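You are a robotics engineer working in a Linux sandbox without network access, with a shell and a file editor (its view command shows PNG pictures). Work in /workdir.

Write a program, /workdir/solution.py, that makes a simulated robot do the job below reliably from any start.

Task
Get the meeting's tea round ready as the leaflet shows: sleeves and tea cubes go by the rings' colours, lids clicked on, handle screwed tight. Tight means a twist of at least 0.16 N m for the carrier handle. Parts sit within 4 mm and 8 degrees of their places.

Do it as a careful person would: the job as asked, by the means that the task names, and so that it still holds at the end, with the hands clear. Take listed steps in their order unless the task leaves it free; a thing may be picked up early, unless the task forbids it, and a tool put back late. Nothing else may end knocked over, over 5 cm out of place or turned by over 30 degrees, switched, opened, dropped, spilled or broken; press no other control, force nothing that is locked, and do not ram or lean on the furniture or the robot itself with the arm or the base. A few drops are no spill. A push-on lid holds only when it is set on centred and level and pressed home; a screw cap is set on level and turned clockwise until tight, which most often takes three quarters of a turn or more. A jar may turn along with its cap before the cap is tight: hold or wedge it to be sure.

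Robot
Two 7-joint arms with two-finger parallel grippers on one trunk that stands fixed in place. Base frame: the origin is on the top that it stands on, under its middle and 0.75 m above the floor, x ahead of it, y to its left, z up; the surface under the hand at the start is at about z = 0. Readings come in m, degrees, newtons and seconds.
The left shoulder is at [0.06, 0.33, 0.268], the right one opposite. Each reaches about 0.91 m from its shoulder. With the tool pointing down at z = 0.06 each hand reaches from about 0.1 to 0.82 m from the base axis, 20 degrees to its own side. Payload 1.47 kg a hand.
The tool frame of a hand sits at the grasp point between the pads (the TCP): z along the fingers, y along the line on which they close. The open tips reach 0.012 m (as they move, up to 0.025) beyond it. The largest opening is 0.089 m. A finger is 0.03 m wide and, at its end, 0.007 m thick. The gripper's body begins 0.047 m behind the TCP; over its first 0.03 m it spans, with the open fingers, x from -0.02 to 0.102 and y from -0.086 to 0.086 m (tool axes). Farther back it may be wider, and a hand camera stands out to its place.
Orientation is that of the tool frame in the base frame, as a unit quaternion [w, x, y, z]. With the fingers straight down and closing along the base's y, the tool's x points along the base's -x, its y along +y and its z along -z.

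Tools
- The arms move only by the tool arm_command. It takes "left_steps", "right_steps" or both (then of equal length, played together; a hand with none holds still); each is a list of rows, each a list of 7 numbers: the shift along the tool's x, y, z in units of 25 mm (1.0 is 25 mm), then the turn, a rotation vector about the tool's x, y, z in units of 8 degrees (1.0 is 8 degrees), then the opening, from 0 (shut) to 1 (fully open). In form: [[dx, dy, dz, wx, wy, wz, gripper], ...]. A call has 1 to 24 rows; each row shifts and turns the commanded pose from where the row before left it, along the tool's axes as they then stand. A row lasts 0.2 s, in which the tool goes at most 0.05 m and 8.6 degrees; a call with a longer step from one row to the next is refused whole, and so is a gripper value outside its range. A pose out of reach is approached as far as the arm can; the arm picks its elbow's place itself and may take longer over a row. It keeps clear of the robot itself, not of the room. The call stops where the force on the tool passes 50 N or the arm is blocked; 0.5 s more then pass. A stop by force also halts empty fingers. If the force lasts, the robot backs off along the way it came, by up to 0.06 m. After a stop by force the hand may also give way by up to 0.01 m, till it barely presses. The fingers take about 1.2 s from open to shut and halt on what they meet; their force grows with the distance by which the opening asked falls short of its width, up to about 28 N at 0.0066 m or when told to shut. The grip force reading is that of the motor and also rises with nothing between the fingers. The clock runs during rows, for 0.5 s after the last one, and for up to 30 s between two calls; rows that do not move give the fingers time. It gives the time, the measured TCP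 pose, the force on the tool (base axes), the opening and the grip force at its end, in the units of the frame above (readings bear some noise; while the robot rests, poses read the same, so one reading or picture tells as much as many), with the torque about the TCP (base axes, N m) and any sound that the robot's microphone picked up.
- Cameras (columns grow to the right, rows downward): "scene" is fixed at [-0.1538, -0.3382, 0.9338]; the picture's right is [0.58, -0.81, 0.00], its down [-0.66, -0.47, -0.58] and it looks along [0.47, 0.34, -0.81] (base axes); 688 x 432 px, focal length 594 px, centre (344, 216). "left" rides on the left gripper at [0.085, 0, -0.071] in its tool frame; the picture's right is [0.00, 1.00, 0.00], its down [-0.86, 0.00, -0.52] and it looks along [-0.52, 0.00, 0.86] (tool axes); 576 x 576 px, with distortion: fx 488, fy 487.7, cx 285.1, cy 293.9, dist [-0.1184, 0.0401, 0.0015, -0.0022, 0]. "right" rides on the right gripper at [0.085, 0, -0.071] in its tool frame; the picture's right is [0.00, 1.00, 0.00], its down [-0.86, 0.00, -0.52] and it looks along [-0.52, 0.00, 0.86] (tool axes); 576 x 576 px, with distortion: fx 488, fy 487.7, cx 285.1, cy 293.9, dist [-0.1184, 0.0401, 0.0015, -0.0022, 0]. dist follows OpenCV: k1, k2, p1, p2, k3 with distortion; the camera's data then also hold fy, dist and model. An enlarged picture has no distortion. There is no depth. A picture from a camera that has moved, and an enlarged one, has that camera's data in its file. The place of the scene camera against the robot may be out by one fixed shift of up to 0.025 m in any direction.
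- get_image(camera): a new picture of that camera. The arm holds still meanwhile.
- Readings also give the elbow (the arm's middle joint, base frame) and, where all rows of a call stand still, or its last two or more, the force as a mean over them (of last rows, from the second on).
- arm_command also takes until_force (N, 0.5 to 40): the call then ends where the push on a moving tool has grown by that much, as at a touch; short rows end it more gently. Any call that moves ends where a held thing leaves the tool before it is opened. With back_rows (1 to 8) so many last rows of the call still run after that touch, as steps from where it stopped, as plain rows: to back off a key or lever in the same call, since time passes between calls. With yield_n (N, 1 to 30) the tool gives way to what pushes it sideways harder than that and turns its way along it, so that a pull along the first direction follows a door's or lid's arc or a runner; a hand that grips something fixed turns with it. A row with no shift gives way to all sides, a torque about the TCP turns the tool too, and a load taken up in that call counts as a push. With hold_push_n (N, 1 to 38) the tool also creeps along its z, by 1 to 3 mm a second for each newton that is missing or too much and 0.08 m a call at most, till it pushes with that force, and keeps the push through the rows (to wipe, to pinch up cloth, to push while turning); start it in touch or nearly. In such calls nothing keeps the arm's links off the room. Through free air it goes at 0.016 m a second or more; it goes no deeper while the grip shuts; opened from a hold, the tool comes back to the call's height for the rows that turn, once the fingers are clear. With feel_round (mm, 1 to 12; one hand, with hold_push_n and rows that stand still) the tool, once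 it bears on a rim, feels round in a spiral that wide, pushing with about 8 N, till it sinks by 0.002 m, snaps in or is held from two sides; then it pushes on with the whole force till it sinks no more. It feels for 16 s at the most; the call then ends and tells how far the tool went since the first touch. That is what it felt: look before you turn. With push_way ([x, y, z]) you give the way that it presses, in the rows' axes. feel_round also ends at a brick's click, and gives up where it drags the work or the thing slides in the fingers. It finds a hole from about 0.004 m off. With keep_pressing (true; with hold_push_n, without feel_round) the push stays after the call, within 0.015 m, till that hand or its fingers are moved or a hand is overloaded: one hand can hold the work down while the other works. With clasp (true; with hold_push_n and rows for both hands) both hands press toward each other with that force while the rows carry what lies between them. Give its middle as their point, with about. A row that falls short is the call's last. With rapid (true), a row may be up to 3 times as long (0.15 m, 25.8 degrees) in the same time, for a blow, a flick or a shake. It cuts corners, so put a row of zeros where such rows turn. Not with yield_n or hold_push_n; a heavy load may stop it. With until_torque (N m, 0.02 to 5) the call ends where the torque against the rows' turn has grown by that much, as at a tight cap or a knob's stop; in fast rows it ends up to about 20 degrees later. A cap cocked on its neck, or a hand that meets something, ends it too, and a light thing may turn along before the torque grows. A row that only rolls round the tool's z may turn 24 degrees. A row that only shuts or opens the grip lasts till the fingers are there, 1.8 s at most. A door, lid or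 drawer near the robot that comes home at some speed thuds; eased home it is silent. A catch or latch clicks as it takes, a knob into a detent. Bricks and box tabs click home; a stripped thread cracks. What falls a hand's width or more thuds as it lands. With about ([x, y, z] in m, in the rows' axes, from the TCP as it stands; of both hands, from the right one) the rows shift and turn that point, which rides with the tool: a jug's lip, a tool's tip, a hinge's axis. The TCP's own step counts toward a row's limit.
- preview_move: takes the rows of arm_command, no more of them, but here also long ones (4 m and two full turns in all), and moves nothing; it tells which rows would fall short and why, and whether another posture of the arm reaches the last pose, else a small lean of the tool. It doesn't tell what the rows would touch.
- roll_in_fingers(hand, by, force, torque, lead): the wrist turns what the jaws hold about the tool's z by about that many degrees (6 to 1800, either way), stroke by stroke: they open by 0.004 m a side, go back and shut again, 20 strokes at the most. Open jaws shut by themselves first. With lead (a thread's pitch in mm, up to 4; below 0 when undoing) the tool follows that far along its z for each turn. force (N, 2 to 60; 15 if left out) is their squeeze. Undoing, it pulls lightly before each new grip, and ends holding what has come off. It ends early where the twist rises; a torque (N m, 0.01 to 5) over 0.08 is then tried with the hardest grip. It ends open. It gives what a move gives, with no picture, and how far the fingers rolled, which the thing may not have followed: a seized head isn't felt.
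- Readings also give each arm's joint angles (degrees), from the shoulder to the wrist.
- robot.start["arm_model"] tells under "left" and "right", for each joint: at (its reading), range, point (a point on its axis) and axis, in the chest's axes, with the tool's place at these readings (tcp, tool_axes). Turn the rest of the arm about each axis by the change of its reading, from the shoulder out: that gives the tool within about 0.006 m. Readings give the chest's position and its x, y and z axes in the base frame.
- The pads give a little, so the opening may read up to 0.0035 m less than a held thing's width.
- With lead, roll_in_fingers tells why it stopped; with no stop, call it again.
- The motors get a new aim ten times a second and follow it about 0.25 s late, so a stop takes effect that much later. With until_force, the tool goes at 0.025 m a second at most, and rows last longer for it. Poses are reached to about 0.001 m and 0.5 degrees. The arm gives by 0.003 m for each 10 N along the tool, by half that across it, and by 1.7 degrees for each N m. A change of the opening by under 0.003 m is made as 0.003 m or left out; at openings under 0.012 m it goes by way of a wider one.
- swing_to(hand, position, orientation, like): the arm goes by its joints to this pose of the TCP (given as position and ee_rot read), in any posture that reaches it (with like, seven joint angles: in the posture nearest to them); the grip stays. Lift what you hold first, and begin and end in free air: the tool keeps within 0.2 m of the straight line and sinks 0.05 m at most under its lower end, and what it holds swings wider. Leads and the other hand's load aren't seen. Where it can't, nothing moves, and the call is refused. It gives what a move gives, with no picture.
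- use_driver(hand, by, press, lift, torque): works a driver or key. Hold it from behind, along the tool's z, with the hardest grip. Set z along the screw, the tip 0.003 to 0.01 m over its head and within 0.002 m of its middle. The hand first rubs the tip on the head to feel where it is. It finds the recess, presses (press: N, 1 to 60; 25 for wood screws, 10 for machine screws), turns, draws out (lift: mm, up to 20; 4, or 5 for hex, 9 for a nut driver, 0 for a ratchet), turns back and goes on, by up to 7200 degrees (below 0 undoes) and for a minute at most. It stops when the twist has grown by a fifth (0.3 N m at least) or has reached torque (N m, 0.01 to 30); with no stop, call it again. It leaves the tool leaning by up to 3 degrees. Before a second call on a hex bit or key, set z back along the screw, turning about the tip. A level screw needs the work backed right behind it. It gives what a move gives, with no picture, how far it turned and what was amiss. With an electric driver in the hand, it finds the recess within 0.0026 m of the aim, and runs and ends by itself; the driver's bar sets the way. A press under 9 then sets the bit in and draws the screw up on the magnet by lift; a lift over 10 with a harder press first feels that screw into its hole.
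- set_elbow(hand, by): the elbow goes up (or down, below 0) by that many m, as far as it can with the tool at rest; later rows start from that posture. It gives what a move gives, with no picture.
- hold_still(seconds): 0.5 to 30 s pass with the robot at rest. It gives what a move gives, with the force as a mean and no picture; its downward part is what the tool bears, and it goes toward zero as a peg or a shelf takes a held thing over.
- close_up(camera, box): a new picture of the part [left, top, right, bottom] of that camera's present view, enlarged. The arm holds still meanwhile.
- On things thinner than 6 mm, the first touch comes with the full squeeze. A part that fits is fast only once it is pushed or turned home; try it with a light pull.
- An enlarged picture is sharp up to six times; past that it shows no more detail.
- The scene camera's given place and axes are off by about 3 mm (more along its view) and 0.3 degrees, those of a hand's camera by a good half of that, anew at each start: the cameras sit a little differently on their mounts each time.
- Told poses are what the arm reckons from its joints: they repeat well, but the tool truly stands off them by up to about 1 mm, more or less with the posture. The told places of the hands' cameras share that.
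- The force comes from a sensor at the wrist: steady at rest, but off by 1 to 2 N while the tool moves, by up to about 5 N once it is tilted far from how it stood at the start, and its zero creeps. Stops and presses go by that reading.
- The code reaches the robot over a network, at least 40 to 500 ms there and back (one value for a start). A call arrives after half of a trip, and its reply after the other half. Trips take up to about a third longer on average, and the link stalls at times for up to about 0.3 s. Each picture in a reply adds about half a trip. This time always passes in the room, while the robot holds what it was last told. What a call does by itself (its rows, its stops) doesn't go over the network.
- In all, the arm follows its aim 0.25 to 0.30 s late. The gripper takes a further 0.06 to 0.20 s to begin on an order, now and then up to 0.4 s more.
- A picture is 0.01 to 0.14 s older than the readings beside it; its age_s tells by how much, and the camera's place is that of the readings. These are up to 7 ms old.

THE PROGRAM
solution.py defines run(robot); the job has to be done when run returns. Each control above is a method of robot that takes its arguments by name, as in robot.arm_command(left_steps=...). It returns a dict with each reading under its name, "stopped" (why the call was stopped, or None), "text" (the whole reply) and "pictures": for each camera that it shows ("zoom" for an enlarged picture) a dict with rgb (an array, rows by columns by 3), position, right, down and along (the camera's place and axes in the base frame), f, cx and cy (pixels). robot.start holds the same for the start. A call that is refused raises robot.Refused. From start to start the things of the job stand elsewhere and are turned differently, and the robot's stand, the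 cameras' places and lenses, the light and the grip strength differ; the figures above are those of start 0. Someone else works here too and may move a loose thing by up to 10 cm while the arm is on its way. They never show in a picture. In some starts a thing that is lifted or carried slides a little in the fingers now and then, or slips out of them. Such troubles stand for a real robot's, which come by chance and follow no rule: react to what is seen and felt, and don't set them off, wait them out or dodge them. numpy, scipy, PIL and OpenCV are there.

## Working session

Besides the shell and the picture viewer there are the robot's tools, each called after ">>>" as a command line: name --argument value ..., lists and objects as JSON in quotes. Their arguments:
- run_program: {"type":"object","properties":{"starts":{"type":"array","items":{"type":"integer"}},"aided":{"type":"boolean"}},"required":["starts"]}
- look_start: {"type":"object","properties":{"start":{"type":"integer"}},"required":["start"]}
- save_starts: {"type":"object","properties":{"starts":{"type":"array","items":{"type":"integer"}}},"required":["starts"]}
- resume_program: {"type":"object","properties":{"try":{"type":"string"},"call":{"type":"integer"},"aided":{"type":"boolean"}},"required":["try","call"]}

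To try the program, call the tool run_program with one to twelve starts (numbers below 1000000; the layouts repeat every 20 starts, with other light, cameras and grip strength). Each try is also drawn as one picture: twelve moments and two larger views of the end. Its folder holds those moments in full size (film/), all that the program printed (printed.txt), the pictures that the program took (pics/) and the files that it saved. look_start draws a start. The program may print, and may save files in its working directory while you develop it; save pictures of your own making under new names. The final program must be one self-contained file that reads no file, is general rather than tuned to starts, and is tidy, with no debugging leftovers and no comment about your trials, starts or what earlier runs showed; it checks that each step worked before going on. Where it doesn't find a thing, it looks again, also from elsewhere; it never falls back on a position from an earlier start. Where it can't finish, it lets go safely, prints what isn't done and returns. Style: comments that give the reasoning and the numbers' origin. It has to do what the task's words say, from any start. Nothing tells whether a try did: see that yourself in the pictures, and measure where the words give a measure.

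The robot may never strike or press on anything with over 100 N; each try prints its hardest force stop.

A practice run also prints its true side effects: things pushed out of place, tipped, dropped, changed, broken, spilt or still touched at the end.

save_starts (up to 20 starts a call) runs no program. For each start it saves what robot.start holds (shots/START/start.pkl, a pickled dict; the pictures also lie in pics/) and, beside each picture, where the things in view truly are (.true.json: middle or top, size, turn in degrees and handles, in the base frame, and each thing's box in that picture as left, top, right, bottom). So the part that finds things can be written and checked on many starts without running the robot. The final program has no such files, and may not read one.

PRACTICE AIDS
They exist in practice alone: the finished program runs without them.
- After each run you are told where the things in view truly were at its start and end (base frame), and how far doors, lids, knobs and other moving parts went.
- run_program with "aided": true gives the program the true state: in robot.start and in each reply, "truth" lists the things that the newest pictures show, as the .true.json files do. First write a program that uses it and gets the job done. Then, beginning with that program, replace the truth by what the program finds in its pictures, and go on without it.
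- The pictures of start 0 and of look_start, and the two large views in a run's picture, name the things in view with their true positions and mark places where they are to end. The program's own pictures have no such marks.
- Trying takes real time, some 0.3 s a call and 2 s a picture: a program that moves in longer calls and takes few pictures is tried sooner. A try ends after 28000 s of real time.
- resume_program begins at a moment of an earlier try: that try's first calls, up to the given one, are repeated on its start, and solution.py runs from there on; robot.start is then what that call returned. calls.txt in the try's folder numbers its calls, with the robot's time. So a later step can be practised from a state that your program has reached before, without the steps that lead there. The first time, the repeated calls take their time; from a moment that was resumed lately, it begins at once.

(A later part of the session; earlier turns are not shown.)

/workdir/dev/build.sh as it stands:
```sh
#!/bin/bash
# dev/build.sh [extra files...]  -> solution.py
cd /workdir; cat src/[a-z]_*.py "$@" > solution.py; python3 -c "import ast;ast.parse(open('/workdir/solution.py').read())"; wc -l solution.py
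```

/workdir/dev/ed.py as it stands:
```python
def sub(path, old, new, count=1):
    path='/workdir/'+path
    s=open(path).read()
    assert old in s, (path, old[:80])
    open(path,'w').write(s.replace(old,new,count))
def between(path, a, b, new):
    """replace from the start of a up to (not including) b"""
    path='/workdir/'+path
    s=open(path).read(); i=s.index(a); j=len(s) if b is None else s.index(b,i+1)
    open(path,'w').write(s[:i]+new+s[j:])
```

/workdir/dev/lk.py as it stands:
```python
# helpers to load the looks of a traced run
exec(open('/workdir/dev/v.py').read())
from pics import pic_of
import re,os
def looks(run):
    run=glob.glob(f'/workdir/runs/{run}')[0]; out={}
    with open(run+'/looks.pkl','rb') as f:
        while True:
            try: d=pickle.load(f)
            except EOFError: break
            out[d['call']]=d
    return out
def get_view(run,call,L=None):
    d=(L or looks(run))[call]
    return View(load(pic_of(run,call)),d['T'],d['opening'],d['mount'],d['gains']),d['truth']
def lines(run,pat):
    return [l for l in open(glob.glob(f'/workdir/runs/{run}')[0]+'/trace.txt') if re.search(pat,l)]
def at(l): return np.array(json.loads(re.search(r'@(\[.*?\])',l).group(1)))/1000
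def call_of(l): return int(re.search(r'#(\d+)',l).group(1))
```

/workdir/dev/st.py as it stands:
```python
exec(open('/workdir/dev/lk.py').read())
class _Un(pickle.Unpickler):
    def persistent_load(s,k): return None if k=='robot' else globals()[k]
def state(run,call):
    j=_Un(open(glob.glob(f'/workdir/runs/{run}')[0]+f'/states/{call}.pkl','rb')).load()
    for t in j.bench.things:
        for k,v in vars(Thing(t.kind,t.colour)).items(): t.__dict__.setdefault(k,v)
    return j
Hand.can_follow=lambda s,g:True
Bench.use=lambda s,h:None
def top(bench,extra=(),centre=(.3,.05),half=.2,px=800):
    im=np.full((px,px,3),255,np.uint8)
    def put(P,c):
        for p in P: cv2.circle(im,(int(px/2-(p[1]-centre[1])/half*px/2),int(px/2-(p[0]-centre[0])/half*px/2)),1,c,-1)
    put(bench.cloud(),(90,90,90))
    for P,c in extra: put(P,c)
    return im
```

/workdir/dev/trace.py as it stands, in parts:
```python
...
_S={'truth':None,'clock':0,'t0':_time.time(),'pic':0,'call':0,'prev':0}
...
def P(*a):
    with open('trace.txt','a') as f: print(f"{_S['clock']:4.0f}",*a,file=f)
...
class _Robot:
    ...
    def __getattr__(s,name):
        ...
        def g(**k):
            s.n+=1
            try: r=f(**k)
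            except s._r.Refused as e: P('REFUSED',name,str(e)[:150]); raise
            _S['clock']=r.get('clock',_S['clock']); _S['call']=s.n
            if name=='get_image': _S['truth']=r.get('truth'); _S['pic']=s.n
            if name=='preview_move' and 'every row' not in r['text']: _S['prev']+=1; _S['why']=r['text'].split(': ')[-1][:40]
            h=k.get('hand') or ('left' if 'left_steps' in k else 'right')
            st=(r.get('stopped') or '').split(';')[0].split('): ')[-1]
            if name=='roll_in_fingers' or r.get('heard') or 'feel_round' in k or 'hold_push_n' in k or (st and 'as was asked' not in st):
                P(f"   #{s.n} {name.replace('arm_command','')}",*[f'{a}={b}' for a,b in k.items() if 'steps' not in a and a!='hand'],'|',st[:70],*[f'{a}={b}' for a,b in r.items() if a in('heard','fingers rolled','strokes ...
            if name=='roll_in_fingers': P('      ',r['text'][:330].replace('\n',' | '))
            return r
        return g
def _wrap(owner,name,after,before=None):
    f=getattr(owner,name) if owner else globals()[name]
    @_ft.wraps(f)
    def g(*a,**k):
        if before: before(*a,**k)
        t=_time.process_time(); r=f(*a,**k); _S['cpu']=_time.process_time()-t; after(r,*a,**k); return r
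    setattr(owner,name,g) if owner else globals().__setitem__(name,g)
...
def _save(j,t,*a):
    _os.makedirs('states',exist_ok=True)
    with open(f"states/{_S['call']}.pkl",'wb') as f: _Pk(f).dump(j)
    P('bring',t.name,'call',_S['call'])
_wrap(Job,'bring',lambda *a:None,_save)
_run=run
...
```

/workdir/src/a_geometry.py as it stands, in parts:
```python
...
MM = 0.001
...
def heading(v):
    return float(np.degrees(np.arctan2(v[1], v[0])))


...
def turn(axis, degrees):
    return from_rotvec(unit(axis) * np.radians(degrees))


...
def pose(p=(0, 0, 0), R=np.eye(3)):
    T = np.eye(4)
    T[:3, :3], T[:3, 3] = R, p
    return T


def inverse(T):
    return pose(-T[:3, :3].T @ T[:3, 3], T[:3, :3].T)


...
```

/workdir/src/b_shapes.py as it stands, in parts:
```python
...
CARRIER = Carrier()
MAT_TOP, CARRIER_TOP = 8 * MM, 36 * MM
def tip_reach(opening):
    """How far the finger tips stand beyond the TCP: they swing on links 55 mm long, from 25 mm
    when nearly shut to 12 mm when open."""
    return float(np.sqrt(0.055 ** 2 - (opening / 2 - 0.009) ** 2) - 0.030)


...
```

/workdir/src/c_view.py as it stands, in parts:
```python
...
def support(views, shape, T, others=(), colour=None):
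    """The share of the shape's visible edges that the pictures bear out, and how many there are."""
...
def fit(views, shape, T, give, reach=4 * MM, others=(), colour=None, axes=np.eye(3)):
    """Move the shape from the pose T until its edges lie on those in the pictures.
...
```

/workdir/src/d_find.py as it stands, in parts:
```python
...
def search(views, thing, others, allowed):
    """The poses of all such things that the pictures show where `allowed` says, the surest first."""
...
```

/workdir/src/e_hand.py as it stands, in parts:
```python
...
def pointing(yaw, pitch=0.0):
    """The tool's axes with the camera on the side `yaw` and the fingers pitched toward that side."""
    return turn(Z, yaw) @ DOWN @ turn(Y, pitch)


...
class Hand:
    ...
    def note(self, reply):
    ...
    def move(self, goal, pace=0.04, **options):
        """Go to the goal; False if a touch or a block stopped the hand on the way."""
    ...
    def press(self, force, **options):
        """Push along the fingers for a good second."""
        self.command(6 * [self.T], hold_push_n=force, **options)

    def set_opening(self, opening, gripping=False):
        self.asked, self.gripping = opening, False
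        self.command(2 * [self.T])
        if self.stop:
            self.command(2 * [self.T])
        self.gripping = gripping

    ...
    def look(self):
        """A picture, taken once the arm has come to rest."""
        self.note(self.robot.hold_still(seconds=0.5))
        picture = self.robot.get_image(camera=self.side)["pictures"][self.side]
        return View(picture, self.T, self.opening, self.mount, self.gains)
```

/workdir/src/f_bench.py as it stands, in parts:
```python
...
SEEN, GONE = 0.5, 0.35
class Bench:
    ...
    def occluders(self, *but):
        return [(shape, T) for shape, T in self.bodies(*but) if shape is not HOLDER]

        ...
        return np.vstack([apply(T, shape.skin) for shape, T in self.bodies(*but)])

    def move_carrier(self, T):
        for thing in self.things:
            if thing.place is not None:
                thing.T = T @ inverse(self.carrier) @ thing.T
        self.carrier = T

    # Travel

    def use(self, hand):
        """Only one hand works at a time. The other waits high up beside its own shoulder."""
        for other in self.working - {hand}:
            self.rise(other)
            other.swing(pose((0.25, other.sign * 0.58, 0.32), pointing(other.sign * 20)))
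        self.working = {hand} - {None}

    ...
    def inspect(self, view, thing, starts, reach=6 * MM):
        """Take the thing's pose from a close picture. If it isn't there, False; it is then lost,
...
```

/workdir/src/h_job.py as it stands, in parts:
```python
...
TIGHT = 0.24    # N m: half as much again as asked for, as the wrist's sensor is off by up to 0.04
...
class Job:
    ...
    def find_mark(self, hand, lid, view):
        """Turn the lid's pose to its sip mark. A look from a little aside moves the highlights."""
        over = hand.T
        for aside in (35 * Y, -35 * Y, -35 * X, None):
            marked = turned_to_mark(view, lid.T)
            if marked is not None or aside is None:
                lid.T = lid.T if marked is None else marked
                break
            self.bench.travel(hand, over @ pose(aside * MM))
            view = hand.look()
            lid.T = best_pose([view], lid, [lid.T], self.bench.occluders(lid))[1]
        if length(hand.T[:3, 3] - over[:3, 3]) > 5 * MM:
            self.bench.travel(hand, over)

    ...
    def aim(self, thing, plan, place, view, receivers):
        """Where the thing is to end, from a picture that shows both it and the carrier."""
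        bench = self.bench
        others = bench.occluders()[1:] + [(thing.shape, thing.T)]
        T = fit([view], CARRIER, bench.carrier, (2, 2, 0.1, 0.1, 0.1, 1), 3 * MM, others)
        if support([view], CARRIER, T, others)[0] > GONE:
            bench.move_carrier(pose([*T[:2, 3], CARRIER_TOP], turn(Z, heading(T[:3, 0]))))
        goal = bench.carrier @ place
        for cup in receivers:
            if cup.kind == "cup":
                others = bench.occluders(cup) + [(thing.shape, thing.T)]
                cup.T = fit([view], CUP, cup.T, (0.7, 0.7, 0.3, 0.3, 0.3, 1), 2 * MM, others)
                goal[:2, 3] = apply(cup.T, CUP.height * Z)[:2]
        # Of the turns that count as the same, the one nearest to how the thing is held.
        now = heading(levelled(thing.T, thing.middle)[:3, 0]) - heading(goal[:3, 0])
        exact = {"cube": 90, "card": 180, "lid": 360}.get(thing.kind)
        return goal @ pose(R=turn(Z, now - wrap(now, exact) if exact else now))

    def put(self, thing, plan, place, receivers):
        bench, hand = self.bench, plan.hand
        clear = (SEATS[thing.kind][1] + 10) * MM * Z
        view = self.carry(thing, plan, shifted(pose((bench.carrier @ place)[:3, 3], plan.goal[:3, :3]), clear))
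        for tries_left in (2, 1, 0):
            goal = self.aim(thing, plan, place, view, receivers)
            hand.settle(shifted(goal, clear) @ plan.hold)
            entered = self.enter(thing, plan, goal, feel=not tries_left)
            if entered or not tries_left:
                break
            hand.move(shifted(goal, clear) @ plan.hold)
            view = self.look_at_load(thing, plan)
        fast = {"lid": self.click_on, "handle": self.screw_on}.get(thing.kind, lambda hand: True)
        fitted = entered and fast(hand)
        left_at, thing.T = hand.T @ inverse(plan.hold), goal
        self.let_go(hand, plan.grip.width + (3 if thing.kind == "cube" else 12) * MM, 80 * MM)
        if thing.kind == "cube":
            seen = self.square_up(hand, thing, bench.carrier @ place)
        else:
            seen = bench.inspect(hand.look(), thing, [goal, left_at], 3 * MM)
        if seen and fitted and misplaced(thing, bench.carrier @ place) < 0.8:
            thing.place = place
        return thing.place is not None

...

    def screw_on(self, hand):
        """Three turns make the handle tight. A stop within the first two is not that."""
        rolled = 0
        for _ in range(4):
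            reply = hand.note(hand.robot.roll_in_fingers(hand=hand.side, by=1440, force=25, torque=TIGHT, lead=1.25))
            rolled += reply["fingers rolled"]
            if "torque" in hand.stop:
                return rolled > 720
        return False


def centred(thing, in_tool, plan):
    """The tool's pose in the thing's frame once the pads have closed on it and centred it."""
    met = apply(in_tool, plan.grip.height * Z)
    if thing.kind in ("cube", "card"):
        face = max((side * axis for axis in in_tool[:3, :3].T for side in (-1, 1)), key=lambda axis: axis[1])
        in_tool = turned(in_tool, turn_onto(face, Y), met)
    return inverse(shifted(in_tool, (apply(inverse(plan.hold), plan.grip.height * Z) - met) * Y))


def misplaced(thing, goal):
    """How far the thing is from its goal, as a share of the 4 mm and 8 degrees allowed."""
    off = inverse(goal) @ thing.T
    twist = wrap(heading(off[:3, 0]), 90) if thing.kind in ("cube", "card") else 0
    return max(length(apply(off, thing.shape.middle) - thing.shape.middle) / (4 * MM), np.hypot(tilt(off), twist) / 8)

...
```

```bash
cd /workdir
cat > /tmp/e.py <<'EOF'
import sys; sys.path.insert(0,'/workdir/dev')
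from ed import *
between('src/h_job.py','    def screw_on','\n\ndef centred','''    def screw_on(self, hand):
        """Three turns make the handle tight. A stop within the first two is not that."""
        helper, = set(self.bench.hands) - {hand}
        self.hold_carrier(helper)
        rolled = 0
        for _ in range(4):
            reply = hand.note(hand.robot.roll_in_fingers(hand=hand.side, by=1440, force=25, torque=TIGHT, lead=1.25))
            rolled += reply["fingers rolled"]
            if "torque" in hand.stop:
                break
        helper.move(helper.T @ pose(-0.12 * Z))
        self.bench.use(hand)
        return "torque" in hand.stop and rolled > 720

    def hold_carrier(self, hand):
        """The loose carrier would turn along with the handle, so shut fingers bear on its face
        between two cups. They lean well out, clear of the camera that swings round the handle."""
        self.bench.working.add(hand)
        tips = pose((0, hand.sign * 0.08, 0), turn(X, -hand.sign * 35) @ pointing(0))
        touch = self.bench.carrier @ tips @ pose(-tip_reach(0) * Z)
        hand.asked = 0
        if hand.move(touch @ pose(-0.12 * Z)) and hand.move(touch @ pose(-15 * MM * Z)):
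            hand.move(touch, 0.002, until_force=2.5)
            hand.press(10, keep_pressing=True, push_way=(-hand.T[2, :3]).tolist())
''')
between('src/h_job.py','        others = bench.occluders()[1:] + [(thing.shape, thing.T)]\n        T = fit','        goal = bench.carrier @ place\n        for cup','''        bench.follow_carrier(view, thing)
''')
sub('src/h_job.py','''            seen = bench.inspect(hand.look(), thing, [goal, left_at], 3 * MM)
''','''            view = hand.look()
            bench.follow_carrier(view, thing)
            seen = bench.inspect(view, thing, [goal, left_at], 3 * MM)
''')
between('src/f_bench.py','    def move_carrier','    # Travel','''    def follow_carrier(self, view, thing):
        """The carrier is loose: take its pose anew from a picture, with this thing in front of it."""
        others = self.occluders(thing)[1:] + [(thing.shape, thing.T)]
        T = fit([view], CARRIER, self.carrier, (2, 2, 0.1, 0.1, 0.1, 1), 3 * MM, others)
        if support([view], CARRIER, T, others)[0] > GONE:
            T = pose([*T[:2, 3], CARRIER_TOP], turn(Z, heading(T[:3, 0])))
            for placed in self.things:
                if placed.place is not None:
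                    placed.T = T @ inverse(self.carrier) @ placed.T
            self.carrier = T

''')
sub('dev/trace.py',"""            if name=='roll_in_fingers': P('      ',r['text'][:330].replace('\\n',' | '))
""","")
sub('dev/trace.py',"""    P('bring',t.name,'call',_S['call'])
_wrap(Job,'bring',lambda *a:None,_save)""","""    P('take',t.name,'call',_S['call'])
_wrap(Job,'take',lambda *a:None,_save)""")
EOF
python3 /tmp/e.py && cat > dev/x4.py <<'EOF'

# dev: measure the loosening torque
_so=Job.screw_on
def _so2(self,hand):
    r=_so(self,hand)
    helper,=set(self.bench.hands)-{hand}
    self.hold_carrier(helper)
    hand.set_opening(0)
    for k in range(14):
        T=hand.T@pose(R=turn(Z,-1.5))
        rep=hand.note(hand.robot.arm_command(**{hand.side+'_steps':[[0,0,0,0,0,-1.0/8,0]]+[[0]*7]*2}))
        P('undo',k,rep[hand.side+'_moment'],heading(hand.T[:3,0]),rep[helper.side+'_force'])
    helper.move(helper.T @ pose(-0.12 * Z)); self.bench.use(hand)
    return r
Job.screw_on=_so2
EOF
dev/build.sh dev/trace.py dev/x4.py
```

```text
1794 solution.py
```

>>> resume_program --try "015_start0" --call 493 --aided true

```text
start 0: the program ran to its end; ended at 967 s after 96 calls; force stops 0; side effects: none; picture: runs/019_start0/film.png
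truly, at the start (base frame, m): green cup sleeve middle [0.357, 0.21, 0.022], turned -90.0 degrees; small tea cup middle [0.452, 0.305, 0.038], turned -90.0 degrees; green tea cube middle [0.288, -0.171, 0.02], turned 130.0 degrees; red cup sleeve middle [0.452, -0.11, 0.022], turned -90.0 degrees; small tea cup middle [0.237, -0.317, 0.038], turned 61.0 degrees; red tea cube middle [0.21, 0.183, 0.02], turned -133.0 degrees; yellow cup sleeve middle [0.357, -0.11, 0.022], turned -90.0 degrees; small tea cup middle [0.357, 0.305, 0.038], turned -90.0 degrees; yellow tea cube middle [0.247, 0.338, 0.02], turned 25.0 degrees; blue cup sleeve middle [0.452, 0.21, 0.022], turned -90.0 degrees; small tea cup middle [0.439, -0.192, 0.038], turned 75.0 degrees; blue tea cube middle [0.229, -0.119, 0.02], turned 124.0 degrees; room card middle [0.222, 0.1, 0.031], turned -90.0 degrees; cup lid middle [0.452, 0.4, 0.017], turned -90.0 degrees; cup lid middle [0.482, -0.305, 0.017], turned 180.0 degrees; cup lid middle [0.345, 0.388, 0.017], turned -179.0 degrees
truly, at the end (base frame, m): green cup sleeve middle [0.431, 0.098, 0.044], turned -90.0 degrees; red cup sleeve middle [0.431, 0.002, 0.044], turned -75.0 degrees; small tea cup middle [0.335, 0.002, 0.044], turned 136.0 degrees; yellow cup sleeve middle [0.335, 0.097, 0.044], turned -63.0 degrees; blue cup sleeve middle [0.335, 0.002, 0.044], turned -90.0 degrees; small tea cup middle [0.431, 0.003, 0.044], turned 91.0 degrees; room card middle [0.282, 0.05, 0.059], turned -90.0 degrees; cup lid middle [0.431, 0.097, 0.078], turned -92.0 degrees; cup lid middle [0.431, 0.003, 0.078], turned -140.0 degrees; cup lid middle [0.335, 0.097, 0.078], turned -88.0 degrees; cup lid middle [0.335, 0.002, 0.078], turned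 -91.0 degrees; carrier handle middle [0.383, 0.05, 0.1], turned -69.0 degrees; wireless charging pad middle [0.36, -0.575, 0.005], turned -90.0 degrees; mobile phone middle [0.35, -0.715, 0.004], turned -6.0 degrees; tea towel middle [0.446, 0.765, 0.003], its own corners [[0.32, 0.865, 0.001], [0.319, 0.859, 0.003], [0.327, 0.86, 0.004], [0.33, 0.863, 0.007]], 26% lying open
```

```bash
cd /workdir; cut -c1-250 runs/019_start0/trace.txt | tail -32
```

```text
 763   inspect#518 handle 0.90 @[273,-141,23] t89 err[0.6,0.4,-0.4] tt88 
 768   inspect#521 handle 0.97 @[272,-141,23] t88 err[0.5,0.3,-0.3] tt88 
 776   load#527 handle 0.37 @[411,-141,86] t0 err[-0.5,0.5,0.3] tt0 w 17.2 moved [0.1, -0.7, 0.0]
 784   inspect#533 handle 0.89 @[411,-142,72] t0 err[-0.6,0.2,-0.3] tt0 
 784 take handle call 533
 784 plan handle right lean0/0 roll15/9 open46 goal[382, 50] cpu0.0 
 789   inspect#538 handle 0.84 @[411,-142,72] t0 err[-0.6,-0.5,-0.5] tt0 
 795   inspect#541 handle 0.87 @[411,-143,71] t0 err[-0.8,-0.8,-1.2] tt0 
 802   load#547 handle 0.96 @[382,50,127] t0 err[-0.7,0.3,-0.1] tt0 w 31.6 moved [0.2, 0.0, -0.1]
 802   aim [382.1, 49.5] carrier [382.1, 49.5] -0.0 0.84
 811   enter True 3.3 at [381.9, 49.6] F [0.3, -0.3, -1.2] stop
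 820    #556  hold_push_n=10 keep_pressing=True push_way=[-0.00441857160867625, -0.5759431989417841, 0.8174777720633408] |  [382.4, 145.2, 58.5] w 0.0 F [-2.7, 1.8, 8.3] M 0.04
 886    #557 roll_in_fingers by=1440 force=25 torque=0.24 lead=1.25 |  fingers rolled=920.0 strokes=6 [382.3, 49.8, 166.1] w 47.6 F [-0.5, -0.3, 0.4] M -0.01
 913    #558 roll_in_fingers by=1440 force=25 torque=0.24 lead=1.25 | the twist at the wrist rose to the torque asked for fingers rolled=133.0 strokes=3 [382.6, 49.2, 166.2] w 47.6 F [-0.5, -0.1, 0.4] M 0.0
 928    #565  hold_push_n=10 keep_pressing=True push_way=[0.0013050616606659813, -0.5738973677925573, 0.8189261920679033] |  [382.4, 145.2, 58.4] w 0.0 F [-3.3, 1.9, 8.2] M 0.07
 931 undo 0 [0.02, 0.0, -0.29] 112.17468019483121 [-4.3, 2.4, 11.1]
 933 undo 1 [0.06, 0.03, -0.26] 113.25530975798111 [-4.2, 2.0, 11.0]
 934 undo 2 [0.08, 0.01, -0.27] 114.08170201017705 [-4.3, 2.1, 10.9]
 935 undo 3 [0.03, 0.0, -0.24] 115.32097860676124 [-4.3, 2.0, 11.0]
 936 undo 4 [0.02, 0.0, -0.25] 116.08619755915258 [-4.3, 1.9, 11.0]
 938 undo 5 [0.04, 0.06, -0.22] 117.32513029934275 [-4.1, 2.0, 10.6]
 939 undo 6 [0.06, -0.01, -0.22] 118.30795059583113 [-4.4, 2.0, 11.1]
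 940 undo 7 [0.01, 0.01, -0.19] 119.33015708046467 [-4.2, 2.0, 11.1]
 942 undo 8 [0.02, 0.03, -0.2] 120.41054439915231 [-4.2, 2.0, 11.1]
 943 undo 9 [0.1, 0.03, -0.17] 121.43413093222284 [-4.0, 2.1, 10.8]
 944 undo 10 [0.02, 0.04, -0.18] 122.51372708183554 [-4.2, 2.0, 10.9]
 946 undo 11 [0.04, 0.01, -0.16] 123.53800419493976 [-4.0, 2.2, 10.7]
 947 undo 12 [0.11, 0.01, -0.15] 124.46114961290338 [-4.1, 1.9, 10.9]
 948 undo 13 [0.07, 0.05, -0.13] 125.48608279253652 [-4.2, 2.0, 10.9]
 958   inspect#587 handle 0.97 @[382,50,100] t0 err[-0.7,0.0,-0.4] tt0 
 958   => handle OK 0.07
 967 END real2107 cpu7 mem128
```

```bash
cd /workdir && python3 - <<'EOF'
import sys; sys.path.insert(0,'/workdir/dev')
from ed import *
sub('dev/trace.py',"""P('take',t.name,'call',_S['call'])""","""P('take',t.name,'call',_S['call'],f"real{_time.time()-_S['t0']:.0f}")""")
sub('dev/trace.py',"""if 'steps' not in a and a!='hand']""","""if 'steps' not in a and a not in('hand','push_way')]""")
EOF
dev/build.sh dev/trace.py; free -m; nproc
cat > dev/sum.py <<'EOF'
# short account of traced runs: only what is out of the ordinary
import sys,glob,re
for run in sorted(sum((glob.glob(f'/workdir/runs/{a}*') for a in sys.argv[1:]),[])):
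    print('==',run.split('/')[-1], open(run+'/printed.txt').read().strip()[:200])
    L=open(run+'/trace.txt').read().split('\n'); ok=0; worst=0
    for i,l in enumerate(L):
        m=re.search(r'=> .* OK ([\d.]+)',l)
        if m:
            ok+=1; worst=max(worst,float(m[1]))
            if float(m[1])>.6: print(l[:150])
            continue
        odd=any(k in l for k in ('FAILED','LOST','thud','left the tool','REFUSED','enter False','Traceback','Error','END','feel_round','refused','crack','blocked','force on')) or ('search#' in l and 'found 18 missing []' not in l) or ('NONE' in l and 'handle' not in l)
        e=re.search(r'err\[(.*?)\] tt(\d+)',l); t=re.search(r' t(\d+) err',l)
        if e and ('inspect' in l or 'load' in l):
            v=[abs(float(x)) for x in e[1].split(',')]
            odd|=max(v[:2])>2.2 or v[2]>3 or (abs(int(t[1])-int(e[2]))>4 and 'cube' not in l)
        s=re.search(r'(inspect|load)#\d+ [a-z ]+ ([\d.]+) @',l)
        if s and float(s[2])<.6 and not('load' in l and 'handle' in l): odd=True
        mv=re.search(r'moved \[(.*?)\]',l)
        if mv and 'cup' not in l and max(abs(float(x)) for x in mv[1].split(','))>2: odd=True
        if odd: print(l[:170])
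    print('   placed',ok,'worst',worst)
EOF
python3 dev/sum.py 015_start7
```

```text
1779 solution.py
               total        used        free      shared  buff/cache   available
Mem:            3984         296        3771          13          81        3688
Swap:              0           0           0
2
== 015_start7 
 778   load#432 lid 0.84 @[430,3,90] t7 err[1.5,1.3,-0.1] tt1 yaw8 w 51.2 moved [0.9, 0.1, 2.3]
 806    #438  hold_push_n=8 feel_round=3 |  the right tool went since the first touch=[0.0006, 0.0023, -0.0026] [426.8, 0.3, 101.6] w 51.6 F [1.3, -1.4, 7.1] M 0.0
 981 END real1603 cpu46 mem238
   placed 18 worst 0.57
```

>>> run_program --starts '[22,23,26,29,30,35,36,39]' --aided true

```text
start 22: the program ran to its end; ended at 961 s after 579 calls; force stops 0; side effects: none; picture: runs/020_start22/film.png
truly, at the start (base frame, m): green cup sleeve middle [0.357, 0.21, 0.022], turned -90.0 degrees; small tea cup middle [0.465, 0.364, 0.038], turned 93.0 degrees; green tea cube middle [0.26, -0.154, 0.02], turned -143.0 degrees; red cup sleeve middle [0.452, -0.11, 0.022], turned -90.0 degrees; small tea cup middle [0.364, -0.331, 0.038], turned 21.0 degrees; red tea cube middle [0.211, 0.199, 0.02], turned -124.0 degrees; yellow cup sleeve middle [0.357, -0.11, 0.022], turned -90.0 degrees; small tea cup middle [0.205, 0.385, 0.038], turned 52.0 degrees; yellow tea cube middle [0.194, 0.252, 0.02], turned -53.0 degrees; blue cup sleeve middle [0.452, 0.21, 0.022], turned -90.0 degrees; small tea cup middle [0.258, -0.325, 0.038], turned 84.0 degrees; blue tea cube middle [0.202, -0.098, 0.02], turned -46.0 degrees; room card middle [0.222, 0.1, 0.031], turned -90.0 degrees; cup lid middle [0.446, 0.461, 0.015], turned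 -106.0 degrees; cup lid middle [0.494, -0.335, 0.014], turned -175.0 degrees; cup lid middle [0.325, 0.455, 0.016], turned -69.0 degrees
truly, at the end (base frame, m): green cup sleeve middle [0.432, 0.097, 0.044], turned -109.0 degrees; red cup sleeve middle [0.431, 0.002, 0.044], turned -91.0 degrees; yellow cup sleeve middle [0.335, 0.098, 0.044], turned -77.0 degrees; blue cup sleeve middle [0.335, 0.002, 0.044], turned -107.0 degrees; room card middle [0.281, 0.05, 0.059], turned -90.0 degrees; cup lid middle [0.431, 0.097, 0.078], turned -90.0 degrees; cup lid middle [0.431, 0.002, 0.078], turned -89.0 degrees; cup lid middle [0.335, 0.097, 0.078], turned -90.0 degrees; cup lid middle [0.335, 0.002, 0.078], turned -90.0 degrees; carrier handle middle [0.383, 0.05, 0.1], turned -174.0 degrees; wireless charging pad middle [0.36, -0.575, 0.005], turned -90.0 degrees; mobile phone middle [0.35, -0.715, 0.004], turned -6.0 degrees; charging pad cord middle [0.5, -0.657, 0.002]; tea towel middle [0.446, 0.765, 0.003], its own corners [[0.32, 0.865, 0.001], [0.319, 0.859, 0.003], [0.327, 0.86, 0.004], [0.33, 0.863, 0.007]], 26% lying open; charging pad plug middle [0.519, -0.679, 0.01], turned 163.0 degrees

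start 23: the program ran to its end; ended at 1034 s after 647 calls; force stops 0; side effects: none; picture: runs/020_start23/film.png
truly, at the start (base frame, m): green cup sleeve middle [0.338, 0.167, 0.022], turned 100.0 degrees; small tea cup middle [0.35, 0.304, 0.038], turned -94.0 degrees; green tea cube middle [0.193, -0.225, 0.02], turned 13.0 degrees; red cup sleeve middle [0.428, -0.152, 0.022], turned 147.0 degrees; small tea cup middle [0.452, -0.255, 0.038], turned -90.0 degrees; red tea cube middle [0.198, 0.149, 0.02], turned -96.0 degrees; yellow cup sleeve middle [0.316, -0.155, 0.022], turned 3.0 degrees; small tea cup middle [0.178, 0.231, 0.035], turned 169.0 degrees; yellow tea cube middle [0.257, 0.322, 0.02], turned 11.0 degrees; blue cup sleeve middle [0.452, 0.16, 0.022], turned -90.0 degrees; small tea cup middle [0.207, -0.326, 0.038], turned 30.0 degrees; blue tea cube middle [0.227, -0.14, 0.02], turned -88.0 degrees; room card middle [0.222, 0.05, 0.031], turned -90.0 degrees; cup lid middle [0.48, 0.407, 0.014], turned -139.0 degrees; cup lid middle [0.452, -0.35, 0.017], turned -90.0 degrees; cup lid middle [0.322, 0.402, 0.016], turned -72.0 degrees
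truly, at the end (base frame, m): green cup sleeve middle [0.431, 0.048, 0.044], turned 83.0 degrees; red cup sleeve middle [0.431, -0.047, 0.044], turned 135.0 degrees; yellow cup sleeve middle [0.335, 0.048, 0.044], turned 25.0 degrees; blue cup sleeve middle [0.335, -0.047, 0.044], turned -122.0 degrees; room card middle [0.283, 0.0, 0.059], turned -90.0 degrees; cup lid middle [0.431, 0.048, 0.078], turned -90.0 degrees; cup lid middle [0.431, -0.047, 0.078], turned -90.0 degrees; cup lid middle [0.335, 0.048, 0.078], turned -89.0 degrees; cup lid middle [0.335, -0.047, 0.078], turned -88.0 degrees; carrier handle middle [0.383, 0.0, 0.1], turned 10.0 degrees; wireless charging pad middle [0.36, -0.625, 0.005], turned -90.0 degrees; tea towel middle [0.446, 0.715, 0.003], its own corners [[0.319, 0.815, 0.001], [0.319, 0.809, 0.003], [0.327, 0.81, 0.004], [0.33, 0.813, 0.007]], 26% lying open; charging pad cord middle [0.501, -0.707, 0.002]

start 26: the program ran to its end; ended at 1060 s after 560 calls; force stops 0; side effects: none; picture: runs/020_start26/film.png
truly, at the start (base frame, m): green cup sleeve middle [0.287, 0.166, 0.022], turned -74.0 degrees; small tea cup middle [0.427, 0.27, 0.038], turned -162.0 degrees; green tea cube middle [0.149, -0.188, 0.02], turned -96.0 degrees; red cup sleeve middle [0.393, -0.161, 0.022], turned 28.0 degrees; small tea cup middle [0.402, -0.255, 0.038], turned -90.0 degrees; red tea cube middle [0.143, 0.184, 0.02], turned -106.0 degrees; yellow cup sleeve middle [0.307, -0.16, 0.022], turned -90.0 degrees; small tea cup middle [0.194, 0.335, 0.038], turned 22.0 degrees; yellow tea cube middle [0.163, 0.254, 0.02], turned -135.0 degrees; blue cup sleeve middle [0.402, 0.16, 0.022], turned -90.0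 degrees; small tea cup middle [0.202, -0.332, 0.038], turned -95.0 degrees; blue tea cube middle [0.166, -0.146, 0.02], turned 139.0 degrees; room card middle [0.172, 0.05, 0.031], turned -90.0 degrees; cup lid middle [0.403, 0.376, 0.017], turned -179.0 degrees; cup lid middle [0.389, -0.389, 0.017], turned -15.0 degrees; cup lid middle [0.31, 0.274, 0.017], turned 149.0 degrees
truly, at the end (base frame, m): green cup sleeve middle [0.381, 0.047, 0.044], turned -90.0 degrees; red cup sleeve middle [0.381, -0.048, 0.044], turned 41.0 degrees; small tea cup middle [0.381, -0.048, 0.044], turned -59.0 degrees; yellow cup sleeve middle [0.285, 0.047, 0.044], turned -75.0 degrees; small tea cup middle [0.285, 0.047, 0.044], turned -83.0 degrees; blue cup sleeve middle [0.284, -0.048, 0.044], turned -90.0 degrees; small tea cup middle [0.285, -0.048, 0.044], turned -94.0 degrees; room card middle [0.232, 0.0, 0.059], turned -90.0 degrees; cup lid middle [0.381, 0.047, 0.078], turned -90.0 degrees; cup lid middle [0.381, -0.048, 0.078], turned -89.0 degrees; cup lid middle [0.285, 0.047, 0.078], turned -91.0 degrees; cup lid middle [0.285, -0.048, 0.078], turned -90.0 degrees; carrier handle middle [0.333, 0.0, 0.1], turned -99.0 degrees; wireless charging pad middle [0.31, -0.625, 0.005], turned -90.0 degrees; mobile phone middle [0.3, -0.765, 0.004], turned -6.0 degrees; tea towel middle [0.396, 0.715, 0.003], its own corners [[0.269, 0.815, 0.001], [0.269, 0.809, 0.003], [0.277, 0.81, 0.004], [0.28, 0.813, 0.007]], 26% lying open

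start 29: the program ran to its end; ended at 1202 s after 679 calls; force stops 0; side effects: none; picture: runs/020_start29/film.png
truly, at the start (base frame, m): green cup sleeve middle [0.357, 0.21, 0.022], turned -90.0 degrees; small tea cup middle [0.452, 0.305, 0.038], turned -90.0 degrees; green tea cube middle [0.181, -0.191, 0.017], turned -133.0 degrees; red cup sleeve middle [0.452, -0.11, 0.022], turned -90.0 degrees; small tea cup middle [0.452, -0.205, 0.038], turned -90.0 degrees; red tea cube middle [0.166, 0.219, 0.012], turned 23.0 degrees; yellow cup sleeve middle [0.32, -0.154, 0.022], turned 114.0 degrees; small tea cup middle [0.357, 0.305, 0.038], turned -90.0 degrees; yellow tea cube middle [0.255, 0.251, 0.02], turned -154.0 degrees; blue cup sleeve middle [0.452, 0.21, 0.022], turned -90.0 degrees; small tea cup middle [0.256, -0.34, 0.038], turned 41.0 degrees; blue tea cube middle [0.244, -0.089, 0.02], turned -87.0 degrees; room card middle [0.222, 0.1, 0.031], turned -90.0 degrees; cup lid middle [0.469, 0.461, 0.015], turned -87.0 degrees; cup lid middle [0.488, -0.3, 0.017], turned -165.0 degrees; cup lid middle [0.357, 0.4, 0.017], turned -90.0 degrees
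truly, at the end (base frame, m): green cup sleeve middle [0.436, 0.088, 0.044], turned -96.0 degrees; red cup sleeve middle [0.427, -0.006, 0.044], turned -100.0 degrees; small tea cup middle [0.427, -0.006, 0.044], turned -80.0 degrees; red tea cube middle [0.428, -0.006, 0.031], turned 70.0 degrees; yellow cup sleeve middle [0.341, 0.099, 0.044], turned 122.0 degrees; small tea cup middle [0.341, 0.099, 0.044], turned -126.0 degrees; blue cup sleeve middle [0.331, 0.004, 0.044], turned -141.0 degrees; small tea cup middle [0.331, 0.004, 0.044], turned 95.0 degrees; blue tea cube middle [0.331, 0.005, 0.031], turned -96.0 degrees; room card middle [0.283, 0.057, 0.059], turned -96.0 degrees; cup lid middle [0.436, 0.088, 0.078], turned -92.0 degrees; cup lid middle [0.341, 0.099, 0.078], turned -96.0 degrees; carrier handle middle [0.384, 0.046, 0.1], turned -76.0 degrees; wireless charging pad middle [0.36, -0.575, 0.005], turned -90.0 degrees; mobile phone middle [0.35, -0.715, 0.004], turned -6.0 degrees; tea towel middle [0.446, 0.765, 0.003], its own corners [[0.32, 0.865, 0.001], [0.319, 0.859, 0.003], [0.327, 0.86, 0.004], [0.33, 0.863, 0.007]], 26% lying open
Not finished: the handle could not be put into its place.

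start 30: the program ran to its end; ended at 862 s after 553 calls; force stops 0; side effects: none; picture: runs/020_start30/film.png
truly, at the start (base frame, m): green cup sleeve middle [0.357, 0.31, 0.022], turned -90.0 degrees; green tea cube middle [0.228, -0.038, 0.02], turned -15.0 degrees; red cup sleeve middle [0.452, -0.01, 0.022], turned -90.0 degrees; small tea cup middle [0.241, -0.117, 0.038], turned -31.0 degrees; red tea cube middle [0.242, 0.264, 0.02], turned 128.0 degrees; yellow cup sleeve middle [0.343, -0.007, 0.022], turned 164.0 degrees; small tea cup middle [0.357, 0.405, 0.038], turned -90.0 degrees; yellow tea cube middle [0.263, 0.365, 0.02], turned -44.0 degrees; blue cup sleeve middle [0.452, 0.31, 0.022], turned -90.0 degrees; small tea cup middle [0.357, -0.105, 0.038], turned -90.0 degrees; blue tea cube middle [0.215, 0.035, 0.02], turned 25.0 degrees; room card middle [0.222, 0.2, 0.031], turned -90.0 degrees; cup lid middle [0.469, 0.511, 0.017], turned -40.0 degrees; cup lid middle [0.472, -0.224, 0.017], turned 149.0 degrees; cup lid middle [0.357, 0.5, 0.017], turned -90.0 degrees; cup lid middle [0.357, -0.2, 0.017], turned -90.0 degrees
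truly, at the end (base frame, m): green cup sleeve middle [0.431, 0.198, 0.044], turned -80.0 degrees; red cup sleeve middle [0.431, 0.102, 0.044], turned -76.0 degrees; yellow cup sleeve middle [0.335, 0.198, 0.044], turned 122.0 degrees; blue cup sleeve middle [0.335, 0.103, 0.044], turned -110.0 degrees; room card middle [0.283, 0.151, 0.059], turned -91.0 degrees; cup lid middle [0.431, 0.198, 0.078], turned -90.0 degrees; cup lid middle [0.431, 0.102, 0.078], turned -92.0 degrees; cup lid middle [0.335, 0.198, 0.078], turned -91.0 degrees; cup lid middle [0.335, 0.103, 0.078], turned -91.0 degrees; carrier handle middle [0.383, 0.15, 0.1], turned -51.0 degrees; mobile phone middle [0.35, -0.615, 0.004], turned -6.0 degrees; wireless charging pad middle [0.36, -0.475, 0.005], turned -90.0 degrees; charging pad cord middle [0.5, -0.557, 0.002]; charging pad plug middle [0.519, -0.579, 0.01], turned 163.0 degrees

start 35: the program ran to its end; ended at 1102 s after 591 calls; force stops 0; side effects: none; picture: runs/020_start35/film.png
truly, at the start (base frame, m): green cup sleeve middle [0.298, 0.273, 0.022], turned -104.0 degrees; small tea cup middle [0.402, 0.355, 0.038], turned -90.0 degrees; green tea cube middle [0.179, -0.122, 0.02], turned 131.0 degrees; red cup sleeve middle [0.402, -0.06, 0.022], turned -90.0 degrees; small tea cup middle [0.218, -0.2, 0.038], turned -130.0 degrees; red tea cube middle [0.133, 0.249, 0.017], turned -129.0 degrees; yellow cup sleeve middle [0.307, -0.06, 0.022], turned -90.0 degrees; small tea cup middle [0.271, 0.36, 0.038], turned -180.0 degrees; yellow tea cube middle [0.176, 0.333, 0.02], turned 127.0 degrees; blue cup sleeve middle [0.402, 0.26, 0.022], turned -90.0 degrees; small tea cup middle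 [0.335, -0.164, 0.038], turned 103.0 degrees; blue tea cube middle [0.151, -0.061, 0.02], turned -100.0 degrees; room card middle [0.172, 0.15, 0.031], turned -90.0 degrees; cup lid middle [0.414, 0.478, 0.017], turned -130.0 degrees; cup lid middle [0.433, -0.239, 0.017], turned -167.0 degrees; cup lid middle [0.307, 0.45, 0.017], turned -90.0 degrees
truly, at the end (base frame, m): green cup sleeve middle [0.381, 0.147, 0.044], turned -87.0 degrees; red cup sleeve middle [0.38, 0.052, 0.044], turned -90.0 degrees; small tea cup middle [0.285, 0.052, 0.044], turned -112.0 degrees; red tea cube middle [0.381, 0.052, 0.031], turned 179.0 degrees; yellow cup sleeve middle [0.285, 0.148, 0.044], turned -76.0 degrees; small tea cup middle [0.285, 0.147, 0.044], turned 136.0 degrees; blue cup sleeve middle [0.284, 0.052, 0.044], turned -135.0 degrees; small tea cup middle [0.381, 0.052, 0.044], turned 119.0 degrees; blue tea cube middle [0.285, 0.052, 0.031], turned -90.0 degrees; room card middle [0.232, 0.099, 0.059], turned -90.0 degrees; cup lid middle [0.38, 0.147, 0.078], turned -90.0 degrees; cup lid middle [0.381, 0.052, 0.078], turned -92.0 degrees; cup lid middle [0.285, 0.147, 0.078], turned -90.0 degrees; cup lid middle [0.285, 0.052, 0.078], turned -90.0 degrees; carrier handle middle [0.332, 0.1, 0.1], turned -52.0 degrees; wireless charging pad middle [0.31, -0.525, 0.005], turned -90.0 degrees

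start 36: the program ran to its end; ended at 728 s after 523 calls; force stops 0; side effects: none; picture: runs/020_start36/film.png
truly, at the start (base frame, m): green cup sleeve middle [0.357, 0.11, 0.022], turned -90.0 degrees; small tea cup middle [0.452, 0.205, 0.038], turned -90.0 degrees; green tea cube middle [0.217, -0.294, 0.02], turned 153.0 degrees; red cup sleeve middle [0.466, -0.261, 0.022], turned 90.0 degrees; small tea cup middle [0.341, -0.321, 0.038], turned 55.0 degrees; red tea cube middle [0.294, 0.104, 0.02], turned -79.0 degrees; yellow cup sleeve middle [0.372, -0.192, 0.022], turned 85.0 degrees; small tea cup middle [0.223, 0.276, 0.038], turned -26.0 degrees; yellow tea cube middle [0.222, 0.144, 0.02], turned 78.0 degrees; blue cup sleeve middle [0.438, 0.126, 0.022], turned -170.0 degrees; small tea cup middle [0.181, -0.202, 0.036], turned 82.0 degrees; blue tea cube middle [0.273, -0.249, 0.02], turned 60.0 degrees; room card middle [0.222, 0.0, 0.031], turned -90.0 degrees; cup lid middle [0.461, 0.353, 0.016], turned 63.0 degrees; cup lid middle [0.452, -0.4, 0.017], turned -90.0 degrees; cup lid middle [0.351, 0.36, 0.015], turned 169.0 degrees
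truly, at the end (base frame, m): green cup sleeve middle [0.429, -0.002, 0.044], turned -103.0 degrees; small tea cup middle [0.429, -0.002, 0.044], turned -103.0 degrees; red cup sleeve middle [0.43, -0.097, 0.044], turned 120.0 degrees; yellow cup sleeve middle [0.333, -0.002, 0.044], turned 98.0 degrees; small tea cup middle [0.333, -0.003, 0.044], turned -34.0 degrees; blue cup sleeve middle [0.333, -0.098, 0.044], turned -170.0 degrees; room card middle [0.281, -0.05, 0.059], turned -90.0 degrees; cup lid middle [0.429, -0.002, 0.078], turned -90.0 degrees; cup lid middle [0.43, -0.097, 0.078], turned -89.0 degrees; cup lid middle [0.333, -0.003, 0.078], turned -88.0 degrees; cup lid middle [0.334, -0.097, 0.078], turned -88.0 degrees; carrier handle middle [0.071, -0.101, 0.015], turned 173.0 degrees; wireless charging pad middle [0.36, -0.675, 0.005], turned -90.0 degrees; tea towel middle [0.446, 0.665, 0.003], its own corners [[0.32, 0.765, 0.001], [0.319, 0.759, 0.003], [0.327, 0.76, 0.004], [0.33, 0.763, 0.007]], 26% lying open; charging pad cord middle [0.5, -0.757, 0.002]
Not finished: the handle could not be put into its place.

start 39: the program crashed; ended at 945 s after 595 calls; force stops 0; side effects: tr base is still touched; tr handle is still touched; picture: runs/020_start39/film.png
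truly, at the start (base frame, m): green cup sleeve middle [0.357, 0.21, 0.022], turned -90.0 degrees; small tea cup middle [0.452, 0.305, 0.038], turned -90.0 degrees; green tea cube middle [0.253, -0.155, 0.02], turned 70.0 degrees; red cup sleeve middle [0.452, -0.11, 0.022], turned -90.0 degrees; small tea cup middle [0.452, -0.205, 0.038], turned -90.0 degrees; red tea cube middle [0.289, 0.189, 0.02], turned -6.0 degrees; yellow cup sleeve middle [0.321, -0.128, 0.022], turned 1.0 degrees; small tea cup middle [0.357, 0.305, 0.038], turned -90.0 degrees; yellow tea cube middle [0.164, 0.309, 0.012], turned 102.0 degrees; blue cup sleeve middle [0.452, 0.21, 0.022], turned -90.0 degrees; small tea cup middle [0.225, -0.25, 0.038], turned -123.0 degrees; blue tea cube middle [0.213, -0.103, 0.02], turned 3.0 degrees; room card middle [0.222, 0.1, 0.031], turned -90.0 degrees; cup lid middle [0.492, 0.4, 0.017], turned 105.0 degrees; cup lid middle [0.478, -0.349, 0.015], turned -91.0 degrees; cup lid middle [0.372, 0.455, 0.016], turned 173.0 degrees
truly, at the end (base frame, m): green cup sleeve middle [0.431, 0.098, 0.044], turned -60.0 degrees; small tea cup middle [0.431, 0.098, 0.044], turned -120.0 degrees; small tea cup middle [0.431, 0.002, 0.044], turned -74.0 degrees; red tea cube middle [0.43, 0.001, 0.031], turned 0.0 degrees; yellow cup sleeve middle [0.335, 0.098, 0.044], turned 15.0 degrees; small tea cup middle [0.335, 0.098, 0.044], turned -118.0 degrees; blue cup sleeve middle [0.334, 0.003, 0.044], turned -121.0 degrees; small tea cup middle [0.335, 0.002, 0.044], turned -107.0 degrees; room card middle [0.282, 0.05, 0.059], turned -90.0 degrees; cup lid middle [0.431, 0.098, 0.077], turned -90.0 degrees; cup lid middle [0.431, 0.002, 0.077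], turned -89.0 degrees; cup lid middle [0.335, 0.098, 0.077], turned -92.0 degrees; cup lid middle [0.335, 0.002, 0.077], turned -88.0 degrees; carrier handle middle [0.382, 0.05, 0.1], turned 54.0 degrees; cup carrier middle [0.376, 0.05, 0.029], turned -90.0 degrees; grey work board middle [0.348, 0.05, 0.01], turned -90.0 degrees
Traceback (most recent call last):
  File "solution.py", line 1766, in run
    if 'arm_model' in robot.start and robot.start.get('clock',0)<1: _run(_Robot(robot))
                                                                    ~~~~^^^^^^^^^^^^^^^
  File "solution.py", line 1672, in run
    job.run()
    ~~~~~~~^^
  File "solution.py", line 1342, in run
    self.step([thing for thing in self.bench.things if thing.kind == kind])
    ~~~~~~~~~^^^^^^^^^^^^^^^^^^^^^^^^^^^^^^^^^^^^^^^^^^^^^^^^^^^^^^^^^^^^^^
  File "solution.py", line 1362, in step
    done = self.bring(thing, self.place_for(thing, things))
  File "solution.py", line 1397, in bring
    return self.put(thing, chosen, place, receivers)
           ~~~~~~~~^^^^^^^^^^^^^^^^^^^^^^^^^^^^^^^^^
  File "solution.py", line 1718, in g
    t=_time.process_time(); r=f(*a,**k); _S['cpu']=_time.process_time()-t; after(r,*a,**k); return r
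                              ~^^^^^^^^
  File "solution.py", line 1552, in put
    fitted = entered and fast(hand)
                         ~~~~^^^^^^
  File "solution.py", line 1633, in screw_on
    reply = hand.note(hand.robot.roll_in_fingers(hand=hand.side, by=1440, force=25, torque=TIGHT, lead=1.25))
                      ~~~~~~~~~~~~~~~~~~~~~~~~~~^^^^^^^^^^^^^^^^^^^^^^^^^^^^^^^^^^^^^^^^^^^^^^^^^^^^^^^^^^^^
  File "solution.py", line 1702, in g
    try: r=f(**k)
           ~^^^^^
Refused: the controller broke the call off; the robot may have moved
```

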